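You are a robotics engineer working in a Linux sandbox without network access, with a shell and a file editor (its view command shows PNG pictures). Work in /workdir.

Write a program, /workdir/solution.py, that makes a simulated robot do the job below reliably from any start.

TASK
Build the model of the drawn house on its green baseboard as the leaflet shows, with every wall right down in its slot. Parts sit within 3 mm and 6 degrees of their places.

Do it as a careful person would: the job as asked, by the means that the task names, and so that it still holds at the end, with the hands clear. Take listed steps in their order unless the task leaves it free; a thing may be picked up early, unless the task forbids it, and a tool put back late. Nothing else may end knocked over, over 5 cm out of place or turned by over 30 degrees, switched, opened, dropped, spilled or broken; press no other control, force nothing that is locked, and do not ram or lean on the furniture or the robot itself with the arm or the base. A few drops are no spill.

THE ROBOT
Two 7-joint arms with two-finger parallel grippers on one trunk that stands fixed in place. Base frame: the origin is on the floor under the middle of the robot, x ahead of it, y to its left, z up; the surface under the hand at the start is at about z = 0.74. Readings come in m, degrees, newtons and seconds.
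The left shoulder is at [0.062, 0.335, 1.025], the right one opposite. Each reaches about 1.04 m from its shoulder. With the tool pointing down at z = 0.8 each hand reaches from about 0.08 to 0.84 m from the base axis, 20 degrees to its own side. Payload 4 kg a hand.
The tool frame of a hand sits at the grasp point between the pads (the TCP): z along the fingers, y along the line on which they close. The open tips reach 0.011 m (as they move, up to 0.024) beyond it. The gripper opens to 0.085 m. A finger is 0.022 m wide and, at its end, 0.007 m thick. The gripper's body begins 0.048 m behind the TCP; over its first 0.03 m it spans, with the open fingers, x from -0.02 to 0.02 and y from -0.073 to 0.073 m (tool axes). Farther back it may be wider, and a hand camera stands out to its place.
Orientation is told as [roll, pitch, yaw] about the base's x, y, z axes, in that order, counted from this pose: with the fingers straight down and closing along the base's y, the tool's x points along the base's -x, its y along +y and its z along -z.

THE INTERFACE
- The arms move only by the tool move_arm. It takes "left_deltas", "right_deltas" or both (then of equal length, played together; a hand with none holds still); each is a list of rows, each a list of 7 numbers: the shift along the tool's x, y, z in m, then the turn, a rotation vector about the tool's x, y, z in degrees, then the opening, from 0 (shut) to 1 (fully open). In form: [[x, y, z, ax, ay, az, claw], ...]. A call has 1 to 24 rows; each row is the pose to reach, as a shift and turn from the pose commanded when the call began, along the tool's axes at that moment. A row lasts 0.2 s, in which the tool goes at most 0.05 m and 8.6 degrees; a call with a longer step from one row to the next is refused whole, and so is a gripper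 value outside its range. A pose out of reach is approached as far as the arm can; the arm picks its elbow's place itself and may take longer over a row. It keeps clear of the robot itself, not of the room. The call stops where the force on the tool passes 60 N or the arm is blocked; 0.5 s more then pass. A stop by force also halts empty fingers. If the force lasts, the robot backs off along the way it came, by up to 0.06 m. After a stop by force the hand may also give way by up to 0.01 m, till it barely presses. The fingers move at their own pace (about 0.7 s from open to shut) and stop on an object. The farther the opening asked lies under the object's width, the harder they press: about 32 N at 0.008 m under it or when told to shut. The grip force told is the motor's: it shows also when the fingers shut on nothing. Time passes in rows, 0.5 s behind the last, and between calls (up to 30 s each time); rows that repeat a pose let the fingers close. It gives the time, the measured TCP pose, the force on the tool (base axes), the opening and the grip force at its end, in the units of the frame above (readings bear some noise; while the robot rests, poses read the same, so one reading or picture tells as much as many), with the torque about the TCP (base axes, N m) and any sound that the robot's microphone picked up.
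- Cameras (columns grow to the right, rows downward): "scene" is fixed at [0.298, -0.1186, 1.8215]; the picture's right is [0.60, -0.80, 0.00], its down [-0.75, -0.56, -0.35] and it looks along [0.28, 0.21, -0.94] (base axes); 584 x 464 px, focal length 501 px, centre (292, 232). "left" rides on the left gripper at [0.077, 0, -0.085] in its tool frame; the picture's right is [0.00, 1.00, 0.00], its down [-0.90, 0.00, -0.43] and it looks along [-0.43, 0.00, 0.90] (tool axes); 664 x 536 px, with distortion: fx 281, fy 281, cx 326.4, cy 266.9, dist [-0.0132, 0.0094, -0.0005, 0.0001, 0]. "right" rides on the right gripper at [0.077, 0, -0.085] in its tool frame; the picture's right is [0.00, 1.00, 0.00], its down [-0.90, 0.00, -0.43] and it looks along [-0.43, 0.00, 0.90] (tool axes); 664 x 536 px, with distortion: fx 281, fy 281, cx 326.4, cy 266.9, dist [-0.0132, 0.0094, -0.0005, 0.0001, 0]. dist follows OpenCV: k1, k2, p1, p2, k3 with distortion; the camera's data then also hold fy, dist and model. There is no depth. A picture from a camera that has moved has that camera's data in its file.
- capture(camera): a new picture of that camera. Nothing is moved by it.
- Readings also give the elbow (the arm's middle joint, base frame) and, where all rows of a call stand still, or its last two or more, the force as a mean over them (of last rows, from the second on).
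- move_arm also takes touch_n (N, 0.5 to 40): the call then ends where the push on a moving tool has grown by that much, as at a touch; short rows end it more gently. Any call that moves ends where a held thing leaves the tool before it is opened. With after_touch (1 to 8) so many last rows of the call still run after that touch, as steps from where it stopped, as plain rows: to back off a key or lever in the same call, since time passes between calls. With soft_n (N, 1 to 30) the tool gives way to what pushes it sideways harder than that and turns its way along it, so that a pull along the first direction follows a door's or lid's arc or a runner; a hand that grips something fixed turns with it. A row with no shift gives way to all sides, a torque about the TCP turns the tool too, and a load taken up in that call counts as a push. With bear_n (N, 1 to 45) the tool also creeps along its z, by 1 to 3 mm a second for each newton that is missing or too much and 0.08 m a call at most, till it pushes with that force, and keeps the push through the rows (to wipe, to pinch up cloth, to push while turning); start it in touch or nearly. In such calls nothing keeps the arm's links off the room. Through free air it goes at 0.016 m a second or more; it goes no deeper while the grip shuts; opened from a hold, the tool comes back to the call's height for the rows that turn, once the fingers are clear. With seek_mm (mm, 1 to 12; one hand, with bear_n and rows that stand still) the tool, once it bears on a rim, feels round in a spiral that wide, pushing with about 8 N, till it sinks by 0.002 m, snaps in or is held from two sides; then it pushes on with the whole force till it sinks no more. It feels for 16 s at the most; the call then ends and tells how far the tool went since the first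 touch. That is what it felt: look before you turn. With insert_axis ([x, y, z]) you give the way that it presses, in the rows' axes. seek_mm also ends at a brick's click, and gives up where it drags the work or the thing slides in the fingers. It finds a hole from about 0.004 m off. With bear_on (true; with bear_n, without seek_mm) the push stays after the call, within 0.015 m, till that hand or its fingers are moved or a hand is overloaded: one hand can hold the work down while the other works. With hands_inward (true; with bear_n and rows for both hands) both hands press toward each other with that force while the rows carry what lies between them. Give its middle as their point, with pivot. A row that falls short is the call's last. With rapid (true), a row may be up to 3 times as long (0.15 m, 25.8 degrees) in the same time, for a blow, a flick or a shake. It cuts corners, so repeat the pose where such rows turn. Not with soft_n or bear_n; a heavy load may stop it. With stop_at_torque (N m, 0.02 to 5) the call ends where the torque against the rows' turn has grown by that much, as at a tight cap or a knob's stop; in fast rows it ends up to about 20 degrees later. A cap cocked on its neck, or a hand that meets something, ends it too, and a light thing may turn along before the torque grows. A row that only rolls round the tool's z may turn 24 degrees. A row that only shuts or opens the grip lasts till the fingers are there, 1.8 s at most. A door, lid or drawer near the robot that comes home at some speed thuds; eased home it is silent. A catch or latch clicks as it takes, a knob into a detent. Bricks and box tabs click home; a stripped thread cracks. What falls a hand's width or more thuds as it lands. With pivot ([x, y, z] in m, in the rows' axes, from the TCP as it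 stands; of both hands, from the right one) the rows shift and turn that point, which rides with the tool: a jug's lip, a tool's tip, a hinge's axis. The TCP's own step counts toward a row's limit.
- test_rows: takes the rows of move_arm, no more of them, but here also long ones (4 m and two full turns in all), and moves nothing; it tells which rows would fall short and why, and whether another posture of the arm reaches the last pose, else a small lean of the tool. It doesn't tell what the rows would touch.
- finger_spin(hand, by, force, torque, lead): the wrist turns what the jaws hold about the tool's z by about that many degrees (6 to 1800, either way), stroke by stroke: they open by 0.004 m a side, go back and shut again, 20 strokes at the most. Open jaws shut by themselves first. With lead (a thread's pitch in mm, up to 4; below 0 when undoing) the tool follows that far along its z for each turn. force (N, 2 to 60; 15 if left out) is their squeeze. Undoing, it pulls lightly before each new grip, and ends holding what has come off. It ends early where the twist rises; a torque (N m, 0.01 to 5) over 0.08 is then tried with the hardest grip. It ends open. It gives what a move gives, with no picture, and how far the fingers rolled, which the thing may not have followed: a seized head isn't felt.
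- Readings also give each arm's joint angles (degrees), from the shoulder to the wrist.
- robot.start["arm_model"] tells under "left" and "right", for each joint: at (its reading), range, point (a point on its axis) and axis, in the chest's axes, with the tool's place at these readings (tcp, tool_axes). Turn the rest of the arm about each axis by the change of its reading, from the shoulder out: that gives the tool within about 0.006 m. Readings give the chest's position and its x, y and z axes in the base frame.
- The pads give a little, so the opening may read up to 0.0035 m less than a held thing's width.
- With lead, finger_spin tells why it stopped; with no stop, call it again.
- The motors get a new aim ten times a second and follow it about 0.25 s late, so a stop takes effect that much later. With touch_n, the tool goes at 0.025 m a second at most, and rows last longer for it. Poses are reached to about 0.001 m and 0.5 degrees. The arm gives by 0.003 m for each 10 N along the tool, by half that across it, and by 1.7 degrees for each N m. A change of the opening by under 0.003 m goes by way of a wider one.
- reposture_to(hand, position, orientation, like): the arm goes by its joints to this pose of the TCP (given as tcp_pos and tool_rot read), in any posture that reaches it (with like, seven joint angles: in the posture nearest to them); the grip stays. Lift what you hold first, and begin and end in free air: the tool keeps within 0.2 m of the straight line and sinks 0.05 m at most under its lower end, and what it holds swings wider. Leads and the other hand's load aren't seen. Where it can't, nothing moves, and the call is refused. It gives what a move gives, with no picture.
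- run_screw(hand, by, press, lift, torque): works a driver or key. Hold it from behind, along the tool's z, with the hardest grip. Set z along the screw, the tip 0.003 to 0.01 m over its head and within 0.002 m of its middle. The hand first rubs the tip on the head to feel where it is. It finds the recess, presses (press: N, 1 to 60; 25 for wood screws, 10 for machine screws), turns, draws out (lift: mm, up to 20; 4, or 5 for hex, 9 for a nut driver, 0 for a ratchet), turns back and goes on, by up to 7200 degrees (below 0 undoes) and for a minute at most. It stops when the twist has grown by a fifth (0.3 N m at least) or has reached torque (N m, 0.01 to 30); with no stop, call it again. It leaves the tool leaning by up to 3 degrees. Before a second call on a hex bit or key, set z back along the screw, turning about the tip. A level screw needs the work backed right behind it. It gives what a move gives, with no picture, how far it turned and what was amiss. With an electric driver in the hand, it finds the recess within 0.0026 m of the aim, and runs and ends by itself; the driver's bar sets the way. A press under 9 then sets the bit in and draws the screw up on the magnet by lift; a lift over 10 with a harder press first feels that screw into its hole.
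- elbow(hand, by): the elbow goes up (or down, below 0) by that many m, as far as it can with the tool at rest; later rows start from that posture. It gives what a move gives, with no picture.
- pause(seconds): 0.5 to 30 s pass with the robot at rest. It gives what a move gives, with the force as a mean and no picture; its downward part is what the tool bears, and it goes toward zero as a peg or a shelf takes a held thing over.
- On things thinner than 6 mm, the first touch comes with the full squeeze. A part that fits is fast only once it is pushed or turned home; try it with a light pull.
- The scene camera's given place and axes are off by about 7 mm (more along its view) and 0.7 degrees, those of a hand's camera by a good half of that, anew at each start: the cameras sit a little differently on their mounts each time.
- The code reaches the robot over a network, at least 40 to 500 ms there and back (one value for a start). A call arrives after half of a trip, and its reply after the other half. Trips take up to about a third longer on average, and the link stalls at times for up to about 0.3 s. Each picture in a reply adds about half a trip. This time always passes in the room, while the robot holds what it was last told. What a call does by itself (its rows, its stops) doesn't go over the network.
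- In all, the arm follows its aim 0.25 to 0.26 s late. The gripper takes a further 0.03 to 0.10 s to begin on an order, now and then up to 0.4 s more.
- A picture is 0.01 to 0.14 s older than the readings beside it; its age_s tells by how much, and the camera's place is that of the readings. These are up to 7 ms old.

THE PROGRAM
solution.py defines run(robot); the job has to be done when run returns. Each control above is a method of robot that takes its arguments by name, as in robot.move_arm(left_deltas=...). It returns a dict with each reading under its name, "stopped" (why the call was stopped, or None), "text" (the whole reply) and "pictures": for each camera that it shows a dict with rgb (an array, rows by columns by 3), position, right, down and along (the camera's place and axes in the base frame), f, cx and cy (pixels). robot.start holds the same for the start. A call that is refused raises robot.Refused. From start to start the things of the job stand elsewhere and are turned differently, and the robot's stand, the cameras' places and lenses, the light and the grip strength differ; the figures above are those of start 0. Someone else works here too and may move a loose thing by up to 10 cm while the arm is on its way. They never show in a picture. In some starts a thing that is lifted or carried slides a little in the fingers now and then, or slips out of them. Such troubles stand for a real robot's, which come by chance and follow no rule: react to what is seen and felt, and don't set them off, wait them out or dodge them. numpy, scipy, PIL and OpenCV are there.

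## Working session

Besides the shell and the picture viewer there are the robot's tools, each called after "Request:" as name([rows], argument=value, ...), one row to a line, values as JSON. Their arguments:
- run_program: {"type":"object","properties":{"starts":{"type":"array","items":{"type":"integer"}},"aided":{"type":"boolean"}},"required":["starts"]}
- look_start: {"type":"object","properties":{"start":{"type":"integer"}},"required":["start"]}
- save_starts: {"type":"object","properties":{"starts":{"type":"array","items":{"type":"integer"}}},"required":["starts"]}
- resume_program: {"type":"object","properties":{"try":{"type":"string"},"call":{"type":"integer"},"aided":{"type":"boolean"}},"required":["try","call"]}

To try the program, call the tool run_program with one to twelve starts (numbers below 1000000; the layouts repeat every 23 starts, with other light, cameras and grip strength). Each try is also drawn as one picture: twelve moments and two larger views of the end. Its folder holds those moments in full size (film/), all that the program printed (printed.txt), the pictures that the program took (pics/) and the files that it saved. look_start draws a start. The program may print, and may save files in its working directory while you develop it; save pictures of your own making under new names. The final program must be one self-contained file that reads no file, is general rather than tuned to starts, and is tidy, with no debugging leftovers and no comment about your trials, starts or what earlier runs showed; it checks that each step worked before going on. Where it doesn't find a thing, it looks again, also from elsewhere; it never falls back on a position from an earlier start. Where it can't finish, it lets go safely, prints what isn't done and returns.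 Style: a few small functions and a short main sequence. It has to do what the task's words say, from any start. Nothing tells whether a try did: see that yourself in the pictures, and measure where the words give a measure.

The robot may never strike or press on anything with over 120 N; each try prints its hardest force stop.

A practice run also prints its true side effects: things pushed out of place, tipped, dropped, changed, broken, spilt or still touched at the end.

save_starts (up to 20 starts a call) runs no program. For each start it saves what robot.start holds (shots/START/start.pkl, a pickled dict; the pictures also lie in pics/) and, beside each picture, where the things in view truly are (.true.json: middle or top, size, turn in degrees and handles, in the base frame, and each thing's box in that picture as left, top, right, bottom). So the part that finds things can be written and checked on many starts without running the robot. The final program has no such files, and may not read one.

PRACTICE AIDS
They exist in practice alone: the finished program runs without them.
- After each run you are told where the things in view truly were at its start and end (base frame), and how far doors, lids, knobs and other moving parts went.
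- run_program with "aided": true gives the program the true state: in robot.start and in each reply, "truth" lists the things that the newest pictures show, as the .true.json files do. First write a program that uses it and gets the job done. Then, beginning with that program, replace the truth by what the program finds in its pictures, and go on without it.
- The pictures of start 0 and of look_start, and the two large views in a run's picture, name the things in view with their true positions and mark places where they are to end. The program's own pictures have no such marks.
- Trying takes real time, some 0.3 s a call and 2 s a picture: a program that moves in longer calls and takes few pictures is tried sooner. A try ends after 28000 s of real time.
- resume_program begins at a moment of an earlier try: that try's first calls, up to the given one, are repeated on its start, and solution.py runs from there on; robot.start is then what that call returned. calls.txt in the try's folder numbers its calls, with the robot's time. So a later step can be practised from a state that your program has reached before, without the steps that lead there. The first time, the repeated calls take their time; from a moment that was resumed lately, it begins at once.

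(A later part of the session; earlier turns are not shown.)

View /workdir/tmp/a.png

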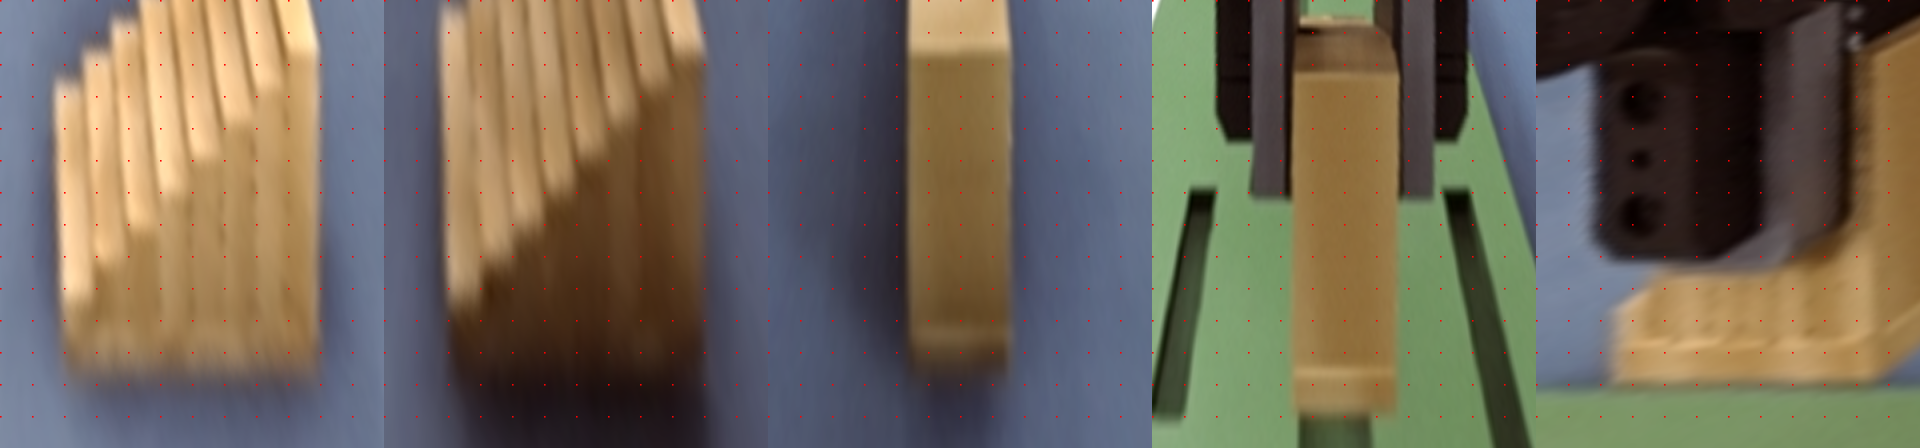

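```bash
cd /workdir && wc -l src/* && cat src/10_geometry.py src/20_kit.py
```

```text
  178 src/10_geometry.py
  115 src/20_kit.py
  216 src/30_vision.py
  155 src/40_arm.py
  108 src/50_plan.py
  260 src/60_job.py
   57 src/dev_tail.txt
 1089 total
"""Builds the model house on its green baseboard, in the order of the leaflet.

Every part is a small model of boxes and cylinders. The models are matched to the hand cameras'
pictures, first by colour and then by their edges, and they also serve to choose grips that touch
nothing else. Lengths are in millimetres, angles in degrees, and poses are 4 x 4 matrices.
"""
from collections import namedtuple
from functools import cached_property, lru_cache
from itertools import product

import cv2
import numpy as np
from numpy.linalg import inv, norm
from scipy.spatial.distance import cdist
from scipy.spatial.transform import Rotation

TABLE_Z = 740.0
X, Y, Z = AXES = np.eye(3)


class Mishap(Exception):
    """A step did not work out."""


# ---------------------------------------------------------------- geometry

def frame(rotation=AXES, position=(0, 0, 0)):
    result = np.eye(4)
    result[:3, :3], result[:3, 3] = rotation, position
    return result


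def pose(x=0, y=0, z=0, yaw=0, pitch=0, roll=0):
    return frame(Rotation.from_euler("xyz", [roll, pitch, yaw], degrees=True).as_matrix(), (x, y, z))


def turn(vector):
    return Rotation.from_rotvec(vector, degrees=True).as_matrix()


def to_step(motion):
    """A pose as six numbers: a shift and a rotation vector."""
    return np.r_[motion[:3, 3], Rotation.from_matrix(motion[:3, :3]).as_rotvec(degrees=True)]


def from_step(step):
    return frame(turn(step[3:]), step[:3])


def shifted(place, by):
    return frame(position=by) @ place


def apply(place, points):
    return points @ place[:3, :3].T + place[:3, 3]


def unit(vectors):
    return vectors / (norm(vectors, axis=-1, keepdims=True) + 1e-12)


def angle(cosine):
    return np.degrees(np.arccos(np.clip(cosine, -1, 1)))


def swing(start, end):
    """The shortest turn from one direction to another, as a rotation vector."""
    return unit(np.cross(start, end)) * angle(unit(start) @ unit(end))


def ramp(value, zero, one):
    return np.clip((value - zero) / (one - zero), 0, 1)


# ---------------------------------------------------------------- shapes

BLUE, GREEN, WOOD, LIGHT, DARK = range(5)
WIDE = 999.0
CORNERS = np.array(list(product((-1, 1), repeat=3)))
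CIRCLE = np.array([turn(Z * a) @ X for a in np.arange(0, 360, 22.5)])
Piece = namedtuple("Piece", "edges hull colour centre half facing")
Body = namedtuple("Body", "shape pose")


def edge(a, b, normals, widths=(WIDE, WIDE), radius=0):
    """Samples along an edge: point, direction, its two faces' normals and widths, outline radius."""
    points = np.linspace(a, b, max(1, round(norm(b - a) / 3)) + 2)[1:-1]
    return [[*p, *unit(b - a), *normals[0], *normals[1], *widths, radius] for p in points]


def box(x, y, length, width, bottom, top, colour=DARK):
    centre, half = np.array([x, y, (bottom + top) / 2]), np.array([length, width, top - bottom]) / 2
    edges = []
    for i, a, b in product(range(3), (-1, 1), (-1, 1)):
        first, second = a * AXES[i - 1], b * AXES[i - 2]
        middle, along = centre + half * (first + second), half * AXES[i]
        edges += edge(middle - along, middle + along, (first, second), (2 * half[i - 2], 2 * half[i - 1]))
    return Piece(edges, centre + half * CORNERS, colour, centre, half, None)


def cylinder(diameter, bottom, top, colour, rim=True):
    radius = diameter / 2
    edges = [row for r in (-radius, radius) for row in edge(Z * bottom, Z * top, (Z, -Z), radius=r)]
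    if rim:
        edges += [[*(n * radius + Z * top), *np.cross(Z, n), *Z, *n, WIDE, top - bottom, 0] for n in CIRCLE]
    hull = np.vstack([CIRCLE * radius + Z * z for z in (bottom, top)])
    half = np.array([0.7 * radius, 0.7 * radius, (top - bottom) / 2])
    return Piece(edges, hull, colour, hull.mean(0), half, None)


def mark(centre, length, width, colour=None, facing=Z):
    """A flat rectangle on a face: a label, a window or the mouth of a slot."""
    hull = centre + np.array([(-1, -1), (1, -1), (1, 1), (-1, 1)]) @ [X * length, np.cross(facing, X) * width] / 2
    edges = [row for i in range(4) for row in edge(hull[i - 1], hull[i], (facing, facing))]
    return Piece(edges, hull, colour, None, None, facing)


def hole(centre, diameter):
    hull = centre + CIRCLE * diameter / 2
    edges = [[*p, *np.cross(Z, n), *Z, *Z, WIDE, WIDE, 0] for p, n in zip(hull, CIRCLE)]
    return Piece(edges, hull, None, None, None, Z)


class Shape:
    """A rigid body of pieces; the first gives its main colour. A handle is a piece and the axes to grip it along."""

    def __init__(self, *pieces, handles=()):
        self.pieces, self.handles = pieces, handles
        self.hull = np.vstack([p.hull for p in pieces])
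        self.centres = np.array([p.centre for p in pieces if p.facing is None])
        self.halves = np.array([p.half for p in pieces if p.facing is None])
        self.middle = np.average(self.centres, 0, self.halves.prod(1))
        self.volume = 8 * self.halves.prod(1).sum()
        edges = np.array([row for p in pieces for row in p.edges])
        across = 0.2 * (edges[:, 6:9] - edges[:, 9:12])
        seam = (self.holds(edges[:, :3] + across) | self.holds(edges[:, :3] - across)) & across.any(1)
        self.edges = edges[~seam]

    def holds(self, points):
        return (abs(points[:, None] - self.centres) < self.halves + 0.01).all(2).any(1)


class Solids:
    """The boxes of several bodies, for distances and lines of sight."""

    def __init__(self, bodies):
        frames = [(inv(body.pose), body.shape) for body in bodies]
        self.rotations = np.array([f[:3, :3] for f, shape in frames for _ in shape.centres])
        self.offsets = np.vstack([f[:3, 3] - shape.centres for f, shape in frames])[..., None]
        self.halves = np.vstack([shape.halves for _, shape in frames])[..., None]
        self.owners = [body for body in bodies for _ in body.shape.centres]

    def distance(self, points):
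        outside = abs(self.rotations @ points.T + self.offsets) - self.halves
        return (norm(np.maximum(outside, 0), axis=1) + np.minimum(outside.max(1), 0)).min(0)

    def hide(self, points, eye, owner):
        """Which of the owner's points cannot be seen from the eye."""
        halves = self.halves + np.array([-0.1 if o is owner else 1.0 for o in self.owners])[:, None, None]
        start, ray = self.rotations @ points.T + self.offsets, self.rotations @ (eye - points).T + 1e-9
        middle, spread = -start / ray, halves / abs(ray)
        return (np.maximum((middle - spread).max(1), 0) < np.minimum((middle + spread).min(1), 1)).any(0)


def corners(body):
    return apply(body.pose, body.shape.hull)


def clearance(body, others):
    """The least distance from a body to the others (below 0 where they overlap), up to 20."""
    low, high = corners(body).min(0) - 20, corners(body).max(0) + 20
    near = [o for o in others if (corners(o).max(0) > low).all() and (corners(o).min(0) < high).all()]
    if not near:
        return 20.0
    own, theirs = (np.vstack([apply(b.pose, b.shape.edges[:, :3]) for b in group]) for group in ([body], near))
    return min(20.0, Solids(near).distance(own).min(), Solids([body]).distance(theirs).min())


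# ---------------------------------------------------------------- the kit

Wall = namedtuple("Wall", "length tab colour in_rack in_house")
GROUND_WALLS = {
    "tall glazed wall": Wall(70, 56, DARK, (61, -75), (110, 24, 90)),
    "short plain wall": Wall(70, 50, LIGHT, (61, 125), (14, 24, 90)),
    "arched door wall": Wall(57, 43, WOOD, (61, 25), (85.5, -16, 0)),
    "arched window wall": Wall(46, 32, WOOD, (61, -125), (33, -16, 0)),
    "long plain wall": Wall(104, 88, LIGHT, (-61, -25), (62, 64, 0)),
    "wing end wall": Wall(34, 22, LIGHT, (61, -25), (-106, 34, 90)),
    "wing window wall": Wall(119, 103, LIGHT, (-61, -125), (-50.5, 12, 0)),
    "wing back wall": Wall(119, 96, LIGHT, (-61, 25), (-50.5, 56, 0)),
}
UPPER_WALLS = {
    "low glazed wall": Wall(70, 44, DARK, (61, 75), (48, 22, 90)),
    "short upper wall": Wall(70, 38, LIGHT, (-61, 125), (-48, 22, 90)),
    "long boarded wall": Wall(104, 80, WOOD, (-61, -75), (0, -18, 0)),
    "long upper wall": Wall(104, 72, LIGHT, (-61, 75), (0, 62, 0)),
}
COLUMNS = {"left column": (-25, (20, -56)), "right column": (25, (104, -56))}


def slots(walls, z):
    sizes = [(9, w.tab + 1) if w.in_house[2] else (w.tab + 1, 9) for w in walls.values()]
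    return [mark((*w.in_house[:2], z), *size) for w, size in zip(walls.values(), sizes)]


def block(body, *details):
    return Shape(body, *details, handles=[(body, np.flatnonzero(body.half < 36))])


def slab(plate, knob, *details):
    return Shape(plate, knob, *details, handles=[(knob, [0, 1])])


BOARD = Shape(box(0, 0, 260, 164, 0, 18, GREEN), mark((-68, -60, 18), 90, 20, LIGHT), mark((62, 24, 18), 41, 17),
              *slots(GROUND_WALLS, 18), *(hole((*place, 18), 9.6) for _, place in COLUMNS.values()))
RACK = Shape(box(-9, 0, 236, 286, 0, 14, WOOD))
HOLDER = Shape(box(0, 0, 90, 36, 0, 14, WOOD), *(hole((x, 0, 14), 9.6) for x, _ in COLUMNS.values()))
COLUMN = Shape(cylinder(12, 10, 58, LIGHT, rim=False), cylinder(8.6, 0, 7, LIGHT, rim=False),
               cylinder(15, 7, 10, LIGHT), cylinder(15, 58, 61, LIGHT), handles=[(cylinder(15, 7, 61, LIGHT), [0, 1])])
STAIRS = Shape(*(box(5 * i - 17.5, 0, 5, 16, 0, 13.5 + 5.5 * i, WOOD) for i in range(8)),
               handles=[(box(8, 0, 24, 16, 0, 46), [1]), (box(0, 0, 40, 16, 0, 13), [0])])
PORCH_DECK = slab(box(0, 0, 116, 140, 5, 17, LIGHT), box(0, 22, 20, 24, 17, 39, WOOD),
                  box(0, 22, 87, 71, 0, 5, LIGHT), *slots(UPPER_WALLS, 17))
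WING_DECK = slab(box(0, 0, 118.5, 74, 5, 17), box(6.75, 9, 56, 14, 17, 32, WOOD), box(6.75, 9, 103, 35, 0, 5))
WING_ROOF = slab(box(0, 0, 112, 58, 7, 12, LIGHT), box(0, 0, 36, 16, 12, 26, LIGHT),
                 box(0, 0, 56, 14, 0, 7, LIGHT), mark((0, 0, 26), 31.7, 11.7, DARK))
MAIN_ROOF = slab(box(0, 0, 110, 94, 5, 11), cylinder(24, 11, 28, LIGHT), box(0, 0, 87, 71, 0, 5))
STOREY = block(box(0, 0, 116, 52, 0, 40, LIGHT), mark((0, 0, 40), 57, 15),
               *(mark((22 * i, -26, 22), 15.5, 17.5, DARK, -Y) for i in range(-2, 3)))


class Thing:
    """A shape that rides on its base (a thing or a hand), or stands by itself; local is None while it is lost."""

    def __init__(self, name, shape, base=None, local=None):
        self.name, self.shape, self.base, self.local = name, shape, base, local

    @property
    def known(self):
        return self.local is not None and (self.base is None or self.base.known)

    @property
    def pose(self):
        return self.base.pose @ self.local if self.base else self.local

    @property
    def middle(self):
        return apply(self.pose, self.shape.middle)

    @property
    def chain(self):
        """The thing itself, then all that it rides on."""
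        return [self] + (self.base.chain if self.base else [])

    def put(self, place, base=None):
        self.base, self.local = base, inv(base.pose) @ place if base else place


class Part(Thing):
    """A thing that belongs at a place on its seat, goes in by some depth and fits in so many ways round."""

    def __init__(self, name, shape, seat, place, depth, ways, base=None, local=None):
        super().__init__(name, shape, base, local)
        self.seat, self.depth = seat, depth
        self.places = np.array([place @ pose(yaw=360 * i / ways) for i in range(ways)])


def wall_parts(walls, height, rack, seat, foot):
    return [Part(name, block(box(0, 0, w.length, 8, 7, height, w.colour), box(0, 0, w.tab, 8, 0, 7, w.colour)),
                 seat, pose(*w.in_house[:2], foot, w.in_house[2]), 7, 2, rack, pose(*w.in_rack, 7))
            for name, w in walls.items()]


def make_kit():
    """The board, the rack and the column holder, and then the parts in the leaflet's order."""
    board, rack, holder = Thing("baseboard", BOARD), Thing("wall rack", RACK), Thing("column holder", HOLDER)
    wing_deck = Part("wing deck", WING_DECK, board, pose(-55.75, 25, 67), 5, 1)
    porch_deck = Part("porch deck", PORCH_DECK, board, pose(62, 2, 67), 5, 1)
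    storey = Part("wing storey", STOREY, wing_deck, pose(6.75, 9, 17), 15, 1)
    return [board, rack, holder], [
        Part("staircase", STAIRS, board, pose(62, 24, 10), 8, 1),
        *wall_parts(GROUND_WALLS, 61, rack, board, 11),
        *(Part(name, COLUMN, board, pose(*place, 11), 7, 16, holder, pose(x, 0, 7))
          for name, (x, place) in COLUMNS.items()),
        wing_deck,
        porch_deck,
        *wall_parts(UPPER_WALLS, 55, rack, porch_deck, 10),
        storey,
        Part("wing roof", WING_ROOF, storey, pose(0, 0, 33), 7, 2),
        Part("main roof", MAIN_ROOF, porch_deck, pose(0, 22, 60), 5, 2),
    ]
```

```bash
cd /workdir && cat src/30_vision.py src/40_arm.py
```

```text
# ---------------------------------------------------------------- seeing

CELL = 3.0
PLAN_ORIGIN = np.array([0.0, -1100.0])
PLAN = np.dstack([*np.mgrid[0:420, 0:734] * CELL, np.full((420, 734), TABLE_Z)]) + [*PLAN_ORIGIN, 0]
COARSE, FINE = (10, 10, 7, 7, 5, 3, 2, 2), (5, 4, 3, 2, 2)

# How far a pose may be off: along x, y, z and about x, y, z.
SLIDING = (20, 20, 0.3, 0.1, 0.1, 10)
TUMBLED = (10, 10, 10, 10, 10, 10)
SEATED = (1, 1, 1, 1, 1, 1)
GRIPPED = (3, 0.4, 3, 0.5, 4, 0.7)
CAMERA_JITTER = (0.3, 0.3, 0.3, 0.08, 0.08, 0.08)
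CAMERA_MOUNT = (8, 8, 8, 1, 1, 1)


class View:
    """A picture with its camera's pose, and the hands that hide things in it."""

    def __init__(self, picture, camera, hands):
        self.picture, self.pose, self.hands = picture, camera, hands
        self.rgb = cv2.GaussianBlur(picture["rgb"].astype("f4"), (0, 0), 0.7)

    @property
    def eye(self):
        return self.pose[:3, 3]

    def pixels(self, points):
        lens, local = self.picture, (points - self.eye) @ self.pose[:3, :3]
        a, b = (np.clip(local[..., i] / np.maximum(local[..., 2], 1), -3, 3) for i in (0, 1))
        k1, k2, p1, p2, k3 = lens["dist"]
        r = a * a + b * b
        radial = 1 + r * (k1 + r * (k2 + r * k3))
        return np.stack([lens["f"] * (a * radial + 2 * p1 * a * b + p2 * (r + 2 * a * a)) + lens["cx"],
                         lens["fy"] * (b * radial + 2 * p2 * a * b + p1 * (r + 2 * b * b)) + lens["cy"]], -1)

    def cells(self, points):
        """Where points appear on the plan of the table, as row and column."""
        rays = points - self.eye
        on_table = self.eye + rays * (TABLE_Z - self.eye[2]) / np.minimum(rays[:, 2:], -1)
        return (on_table[:, :2] - PLAN_ORIGIN) / CELL

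    @cached_property
    def colours(self):
        """How well each pixel fits each colour (0 to 1), judged against the blue of the table."""
        logs = np.log(self.rgb + 8)
        blueness = logs[..., 2] - logs[..., 0]
        table = np.median(logs[blueness > np.percentile(blueness, 95) - 0.12], 0)
        red, green, blue = (logs - table).transpose(2, 0, 1)
        warmth, tint, light = red - blue, green - (red + blue) / 2, (red + green + blue) / 3
        is_blue, is_green = ramp(warmth, 0.18, 0.1), ramp(tint, 0.14, 0.2) * ramp(warmth, 0.85, 0.7)
        other = (1 - is_blue) * (1 - is_green)
        return np.float32([is_blue, is_green, other * ramp(warmth, 0.52, 0.66) * ramp(tint, -0.02, 0.03),
                           other * ramp(warmth, 0.6, 0.5) * ramp(light, -0.5, -0.25),
                           other * ramp(warmth, 0.85, 0.7) * ramp(light, -0.25, -0.5)])

    @cached_property
    def plan(self):
        """The colours as seen on the plane of the table: 1 fits, -1 does not, 0 is out of sight."""
        open_sight = np.ones(self.rgb.shape[:2], "f4")
        for piece in self.hands[0].shape.pieces:
            points = apply(self.hands[0].pose, piece.hull)
            if ((points - self.eye) @ self.pose[:3, 2]).min() > 5:
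                fill(open_sight, self.pixels(points), 0)
        lookup = self.pixels(PLAN).astype("f4")
        return np.array([cv2.remap((2 * fits - 1) * open_sight, lookup, None, cv2.INTER_LINEAR)
                         for fits in self.colours])


def fill(canvas, pixels, value):
    cv2.fillConvexPoly(canvas, cv2.convexHull(np.int32(pixels * 16)), value, shift=4)


def visible_edges(view, thing, solids):
    """The thing's edge points that should show clearly, their pixels, and the edges' normals in the picture."""
    place, edges = thing.pose, thing.shape.edges
    along, first, second = (edges[:, i:i + 3] @ place[:3, :3].T for i in (3, 6, 9))
    points = apply(place, edges[:, :3])
    points += edges[:, 14:] * unit(np.cross(along, view.eye - points))
    pixels = view.pixels(points)
    tangents = view.pixels(points + along) - pixels
    normals = unit(tangents)[:, ::-1] * [1, -1]
    faced, grazed = False, False
    for face, inward, width in ((first, -second, edges[:, 12]), (second, -first, edges[:, 13])):
        facing = ((view.eye - points) * face).sum(1) > 0
        breadth = abs(((view.pixels(points + inward) - pixels) * normals).sum(1)) * width
        faced, grazed = faced | facing, grazed | facing & (width < WIDE) & (0.5 < breadth) & (breadth < 3.5)
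    framed = ((pixels > 6) & (pixels < np.array(view.rgb.shape[1::-1]) - 7)).all(1)
    shown = np.flatnonzero(faced & ~grazed & framed & (norm(tangents, axis=1) > 0.25))
    shown = shown[~solids.hide(points[shown], view.eye, thing)]
    return points[shown], pixels[shown], normals[shown]


def nearest_edges(view, pixels, normals, reach):
    """How far along each normal the picture has an edge, and how distinct it is (0 to 1)."""
    if not len(pixels):
        return np.zeros(0), np.zeros(0)
    steps = np.arange(-reach - 1, reach + 1.1, 0.5)
    lines = pixels[:, None] + normals[:, None] * steps[:, None]
    sideways = normals[:, None, ::-1] * [1, -1]
    profile = np.mean([cv2.remap(view.rgb, np.float32(lines + i * sideways), None, cv2.INTER_CUBIC,
                                 borderMode=cv2.BORDER_REPLICATE) for i in (-1, 0, 1)], 0)
    slope = norm(profile[:, 2:] - profile[:, :-2], axis=2)
    before, peak, after, steps = slope[:, :-2], slope[:, 1:-1], slope[:, 2:], steps[2:-2]
    merit = np.sqrt(peak) * np.exp(-(steps / reach) ** 2) * ((peak > before) & (peak >= after) & (peak > 4))
    best = np.arange(len(pixels)), merit.argmax(1)
    between = 0.25 * (before - after)[best] / np.minimum((before - 2 * peak + after)[best], -1e-6)
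    found = merit[best] > 0
    return found * (steps[best[1]] + between), found * np.minimum(peak[best] / 15, 1)


def sensitivity(points, gradients, centre):
    """How edge offsets change as the points make a small step in the given frame."""
    local = gradients @ centre[:3, :3]
    return np.hstack([local, np.radians(np.cross(apply(inv(centre), points), local))])


def edge_equations(views, things, loose, reach):
    """For each edge point: its sensitivity to the loose things, each camera and the mount; its offset and weight."""
    movers, equations = list(loose), []
    for number, view in enumerate(views):
        solids = Solids(things + view.hands)
        for thing in things:
            mover = next((link for link in thing.chain if link in loose), None)
            if mover:
                points, pixels, normals = visible_edges(view, thing, solids)
                gradients = np.stack([((view.pixels(points + a) - pixels) * normals).sum(1) for a in AXES], 1)
                rows = np.zeros((len(points), len(movers) + len(views) + 1, 6))
                rows[:, movers.index(mover)] = sensitivity(points, gradients, loose[mover][0])
                rows[:, len(movers) + number] = rows[:, -1] = -sensitivity(points, gradients, view.pose)
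                equations.append((rows, *nearest_edges(view, pixels, normals, reach)))
    return [np.concatenate(column) for column in zip(*equations)]


def fit(views, things, loose, reaches=FINE, mount_doubt=(0,) * 6):
    """Moves the loose things {thing: (frame, doubt)} till their edges meet the pictures'.

    Returns the correction of the camera's mount, where that is in doubt too.
    """
    doubts = np.array([doubt for _, doubt in loose.values()] + [CAMERA_JITTER] * len(views) + [mount_doubt])
    places, cameras, steps = [t.pose for t in loose], [v.pose for v in views], np.zeros(doubts.size)
    for reach in reaches:
        rows, offsets, weights = edge_equations(views, things, loose, reach)
        rows = (rows * doubts).reshape(-1, doubts.size)
        offsets = offsets + rows @ steps
        for scale in (0.6, 0.4, 0.3, 0.2, 0.2, 0.2):
            weighted = rows.T * weights / (1 + ((offsets - rows @ steps) / (scale * reach)) ** 2)
            steps = np.linalg.solve(weighted @ rows + np.eye(doubts.size), weighted @ offsets)
        motions = [from_step(step) for step in steps.reshape(-1, 6) * doubts]
        for (thing, (centre, _)), place, motion in zip(loose.items(), places, motions):
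            thing.put(centre @ motion @ inv(centre) @ place, thing.base)
        for view, camera, motion in zip(views, cameras, motions[len(loose):]):
            view.pose = camera @ motions[-1] @ motion
    return motions[-1]


def about(thing, doubt):
    return {thing: (frame(position=thing.middle), doubt)}


def support(views, things, group):
    """The share of the group's edges that the pictures bear out."""
    hits = []
    for view in views:
        solids = Solids(things + view.hands)
        for thing in group:
            offsets, weights = nearest_edges(view, *visible_edges(view, thing, solids)[1:], 2)
            hits.extend(ramp(abs(offsets), 1.2, 0.5) * ramp(weights, 0.2, 0.5))
    return sum(hits) / max(len(hits), 12)


def paint(view, bodies, corner, size):
    """The colours that the bodies would give to a part of the view's plan; -1 elsewhere."""
    canvas = np.full(size, -1, "i2")
    hulls = [(apply(body.pose, piece.hull), piece, body.pose) for body in bodies for piece in body.shape.pieces]
    hulls.sort(key=lambda h: (round(h[0][:, 2].min()), -norm(h[0].mean(0)[:2] - view.eye[:2])))
    for hull, piece, place in hulls:
        if piece.colour and (piece.facing is None or (view.eye - hull[0]) @ place[:3, :3] @ piece.facing > 0):
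            fill(canvas, (view.cells(hull) - corner)[:, ::-1], piece.colour)
    return canvas


def slide(view, plan, group, place, reach):
    """Slides the painted group over the plan, up to reach cells from a place; gives the best score and place."""
    bodies = [Body(shape, place @ local) for shape, local in group]
    cells = view.cells(np.vstack([corners(body) for body in bodies]))
    low, high = np.int32(cells.min(0)) - 4, np.int32(cells.max(0)) + 6
    if (low < reach).any() or (high + reach > plan.shape[1:]).any():
        return -1.0, place
    canvas = paint(view, bodies, low, high - low)
    window = plan[:, low[0] - reach:high[0] + reach, low[1] - reach:high[1] + reach]
    halo = cv2.dilate(np.uint8(canvas > 0), np.ones((7, 7))) > (canvas > 0)
    layers = [(window[colour], canvas == colour) for colour in np.unique(canvas)[1:]]
    layers.append(((window[BLUE] - window[group[0].shape.pieces[0].colour]) / 2, halo))
    scores = sum(cv2.matchTemplate(seen, np.float32(mask), cv2.TM_CCORR) / mask.sum() ** 0.5 for seen, mask in layers)
    best = np.array(np.unravel_index(scores.argmax(), scores.shape))
    return scores.max() / sum(mask.sum() ** 0.5 for _, mask in layers), shifted(place, [*(best - reach) * CELL, 0])


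def guesses(view, group, rests, others):
    """The places where the group's colours fit best, apart from what the other things explain."""
    plan = view.plan * (paint(view, others, (0, 0), PLAN.shape[:2]) < 0)
    main = cv2.blur(np.float32(plan[group[0].shape.pieces[0].colour] > 0), (48, 48), borderType=cv2.BORDER_CONSTANT)
    least = 0.4 * np.sort(np.ptp(group[0].shape.hull, axis=0))[:2].prod() / (48 * CELL) ** 2
    tiles = PLAN[::36, ::36][main[::36, ::36] > least]
    tiles = tiles[norm(tiles - view.eye, axis=1) < 1.6 * (view.eye[2] - TABLE_Z)]
    rough = [slide(view, plan, group, pose(*tile, yaw) @ rest, 22)
             for tile in tiles for rest in rests for yaw in range(0, 360, 12)]
    distinct = []
    for score, place in sorted(rough, key=lambda guess: -guess[0]):
        if score > 0.2 and len(distinct) < 6 and all(norm(to_step(inv(other) @ place)) > 30 for other in distinct):
            distinct.append(place)
    return [max((slide(view, plan, group, frame(turn(Z * yaw) @ place[:3, :3], place[:3, 3]), 5)
                 for yaw in range(-10, 11, 2)), key=lambda guess: guess[0]) for place in distinct]


# ---------------------------------------------------------------- the arms

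UPPER_ARM, FOREARM, WRIST_TO_TCP, FULL_REACH = 420.8, 314.3, 309.5, 730.0
OPEN, PAD = 85, 22
DOWN = pose(pitch=180)
LENS = pose(76.9, 0, -84.3, 90, 0, -25.5)


def fingertip(gap):
    """How far the fingers reach beyond the TCP."""
    return np.sqrt(57.15 ** 2 - (gap / 2 - 6) ** 2) - 33.1


@lru_cache(None)
def gripper(gap):
    inner, tip = gap / 2, fingertip(gap)
    pieces = [box(0, 0, 80, 80, -200, -78), box(0, 0, 60, 84, -78, -52), box(0, 0, 40, 136, -84, -48),
              box(-44, 0, 28, 44, -95, -52), box(82, 0, 46, 44, -165, -75), box(50, 0, 30, 90, -165, -110)]
    for side in (-1, 1):
        pieces += [box(0, side * (inner + 3.5), PAD, 7, tip - 38, tip),
                   box(0, side * (inner + 10), PAD, 6, tip - 40, tip - 5),
                   box(0, side * (inner + 15), 28, 26, tip - 60, tip - 39),
                   box(0, side * (inner + 19) / 2, 39, inner + 7, -50, tip - 41)]
    return Shape(*pieces)


@lru_cache(None)
def fingers(gap):
    """What a hand's own camera sees of it."""
    return Shape(*(piece for piece in gripper(gap).pieces if piece.centre[2] > LENS[2, 3]))


def between(start, end, stride):
    step = to_step(inv(start) @ end)
    count = int(max(norm(step[:3]) / stride, norm(step[3:]) / 7)) + 1
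    return [start @ from_step(step * (i + 1) / count) for i in range(count)]


def heading(vector):
    return np.degrees(np.arctan2(vector[1], vector[0]))


class Arm(Thing):
    """One arm; as a thing it is the gripper, and its pose is the tool's."""

    def __init__(self, robot, side):
        super().__init__(side, None)
        self.robot, self.outward = robot, 1 if side == "left" else -1
        self.shoulder = np.array(robot.start["chest position"]) * 1000 + [60, 330 * self.outward, 0]
        self.rest = pose(350, 530 * self.outward, TABLE_Z + 290, 180) @ DOWN
        self.mount, self.lens_offsets = np.eye(4), []
        self.read(robot.start)
        self.opening = OPEN

    def read(self, reply):
        position, angles = reply[f"{self.name}_tcp_pos"], reply[f"{self.name}_tool_rot"]
        self.local = pose(*np.array(position) * 1000, *angles[::-1]) @ DOWN
        self.gap = reply[f"{self.name}_finger_gap"] * 1000
        self.twist = reply[f"{self.name}_joint angles"][6] * self.outward
        self.shape = gripper(round(self.gap))

    def move(self, *targets, stride=42, **feel):
        """Goes through the tool poses, a stride per row; tells whether it got there without a stop."""
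        path = [self.pose]
        for target in targets:
            path += between(path[-1], self.within_reach(target), stride)
        for first in range(1, len(path), 24):
            steps = [to_step(inv(self.pose) @ tool) for tool in path[first:first + 24]]
            rows = [[*map(float, step[:3] / 1000), *map(float, step[3:]), self.opening / OPEN] for step in steps]
            reply = self.robot.move_arm(**{f"{self.name}_deltas": rows}, **feel)
            self.read(reply)
            if reply["stopped"] or "out of reach" in reply["text"]:
                return False
        return True

    def raise_elbow(self):
        """Takes the posture that all later moves assume: elbow up, and the wrist in the middle of its range."""
        self.read(self.robot.reposture_to(hand=self.name, position=[0.46, 0.33 * self.outward, 1.03],
                                          orientation=[0, 0, 180], like=[0, 14, 0, 93, 0, 73, 0]))

    def set_fingers(self, opening):
        self.opening = float(min(opening, OPEN))
        self.read(self.robot.move_arm(**{f"{self.name}_deltas": [[0] * 6 + [self.opening / OPEN]] * 3}))

    def look(self, other):
        picture = self.robot.capture(camera=self.name)["pictures"][self.name]
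        axes = Rotation.from_matrix(np.c_[picture["right"], picture["down"], picture["along"]]).as_matrix()
        position = np.array(picture["position"]) * 1000
        self.lens_offsets.append(position - (self.pose @ LENS)[:3, 3])
        camera = frame(axes, position - np.median(self.lens_offsets, 0))
        self.local = camera @ inv(LENS)
        hands = [Body(fingers(round(self.gap)), self.pose), Body(other.shape, other.pose)]
        return View(picture, camera @ self.mount, hands)

    def joints(self, tools):
        """Where the elbow (taken as up) and the wrist are for a stack of tool poses."""
        wrist = tools[..., :3, 3] - WRIST_TO_TCP * tools[..., :3, 2]
        line, span = unit(wrist - self.shoulder), norm(wrist - self.shoulder, axis=-1, keepdims=True)
        along = np.minimum((span ** 2 + UPPER_ARM ** 2 - FOREARM ** 2) / (2 * span), UPPER_ARM)
        rise = unit(Z - line * line[..., 2:]) * np.sqrt(UPPER_ARM ** 2 - along ** 2)
        return self.shoulder + line * along + rise, wrist

    def wrist_angles(self, tools):
        elbow, wrist = self.joints(tools)
        x, y, z = np.einsum("...i,...ij->j...", unit(wrist - elbow), tools[..., :3, :3])
        return angle(z), heading((x, -y))

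    def strain(self, tools, headroom=10):
        """How awkward each tool pose is; infinite where the arm cannot take it."""
        span = norm(self.joints(tools)[1] + headroom * Z - self.shoulder, axis=-1)
        (bend, twist), lean = self.wrist_angles(tools), angle(-tools[..., 2, 2])
        possible = (330 < span) & (span < FULL_REACH + 0.1) & (20 < bend) & (bend < 108) & (abs(twist) < 150)
        cost = 4 * ramp(span, FULL_REACH - 30, FULL_REACH) ** 2 + (twist / 140) ** 6 + (lean / 30) ** 2
        across = np.minimum(tools[..., 1, 3] * self.outward, 0)
        return np.where(possible, cost + (across / 250) ** 2, np.inf)

    def spheres(self, tools):
        """Points along the arm and the hand, to keep the other arm away from."""
        (elbow, wrist), tcp = self.joints(tools), tools[..., :3, 3]
        return np.vstack([*np.linspace(elbow, wrist, 4), *np.linspace(wrist, tcp, 5), (tools @ LENS)[..., :3, 3]])

    def within_reach(self, tool, pivot=None):
        """The tool pose, leant about the pivot towards the shoulder if the arm is too short for it."""
        pivot = tool[:3, 3] if pivot is None else pivot
        wrist, shoulder = self.joints(tool)[1] - pivot, self.shoulder - pivot
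        allowed = angle((wrist @ wrist + shoulder @ shoulder - FULL_REACH ** 2) / (2 * norm(wrist) * norm(shoulder)))
        towards = swing(wrist, shoulder)
        return frame(turn(unit(towards) * max(0, norm(towards) - allowed)), pivot) @ shifted(tool, -pivot)

    def route(self, target):
        """Tool poses from here to the target, turning the way that the last joint allows."""
        ends = []
        for tool in (self.pose, target):
            lean = swing(-Z, tool[:3, 2])
            ends.append(np.r_[tool[:3, 3], lean, heading(turn(-lean) @ -tool[:3, 0])])
        sweep = heading(target[:3, 3] - self.shoulder) - heading(self.pose[:3, 3] - self.shoulder)
        expected = ends[0][6] + sweep + self.twist - self.wrist_angles(target)[1]
        ends[1][6] += 360 * round((expected - ends[1][6]) / 360)
        change = ends[1] - ends[0]
        count = int(max(norm(change[:3]) / 40, norm(change[3:]) / 6.5)) + 2
        return [frame(turn(p[3:6]) @ turn(Z * p[6]), p[:3]) @ DOWN for p in np.linspace(*ends, count)]

    def viewpoints(self, target, offset, twist=0):
        """Tool poses, the best first, that see the target from about that offset."""
        tools = []
        for yaw, sideways in product(range(0, 360, 20), (-0.5, 0, 0.5)):
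            upright = turn(Z * yaw) @ DOWN[:3, :3]
            rotation = turn(swing(upright @ [-0.15, sideways, 1], -offset)) @ upright
            tools.append(self.within_reach(frame(rotation, target + offset - rotation @ LENS[:3, 3]), target))
        tools = np.array(tools)
        astray = norm((tools @ LENS)[:, :3, 3] - target - offset, axis=1)
        costs = self.strain(tools, 0) + (astray / 40) ** 2 + ((self.wrist_angles(tools)[1] - twist) / 50) ** 2
        return [tools[i] for i in costs.argsort() if np.isfinite(costs[i])]
```

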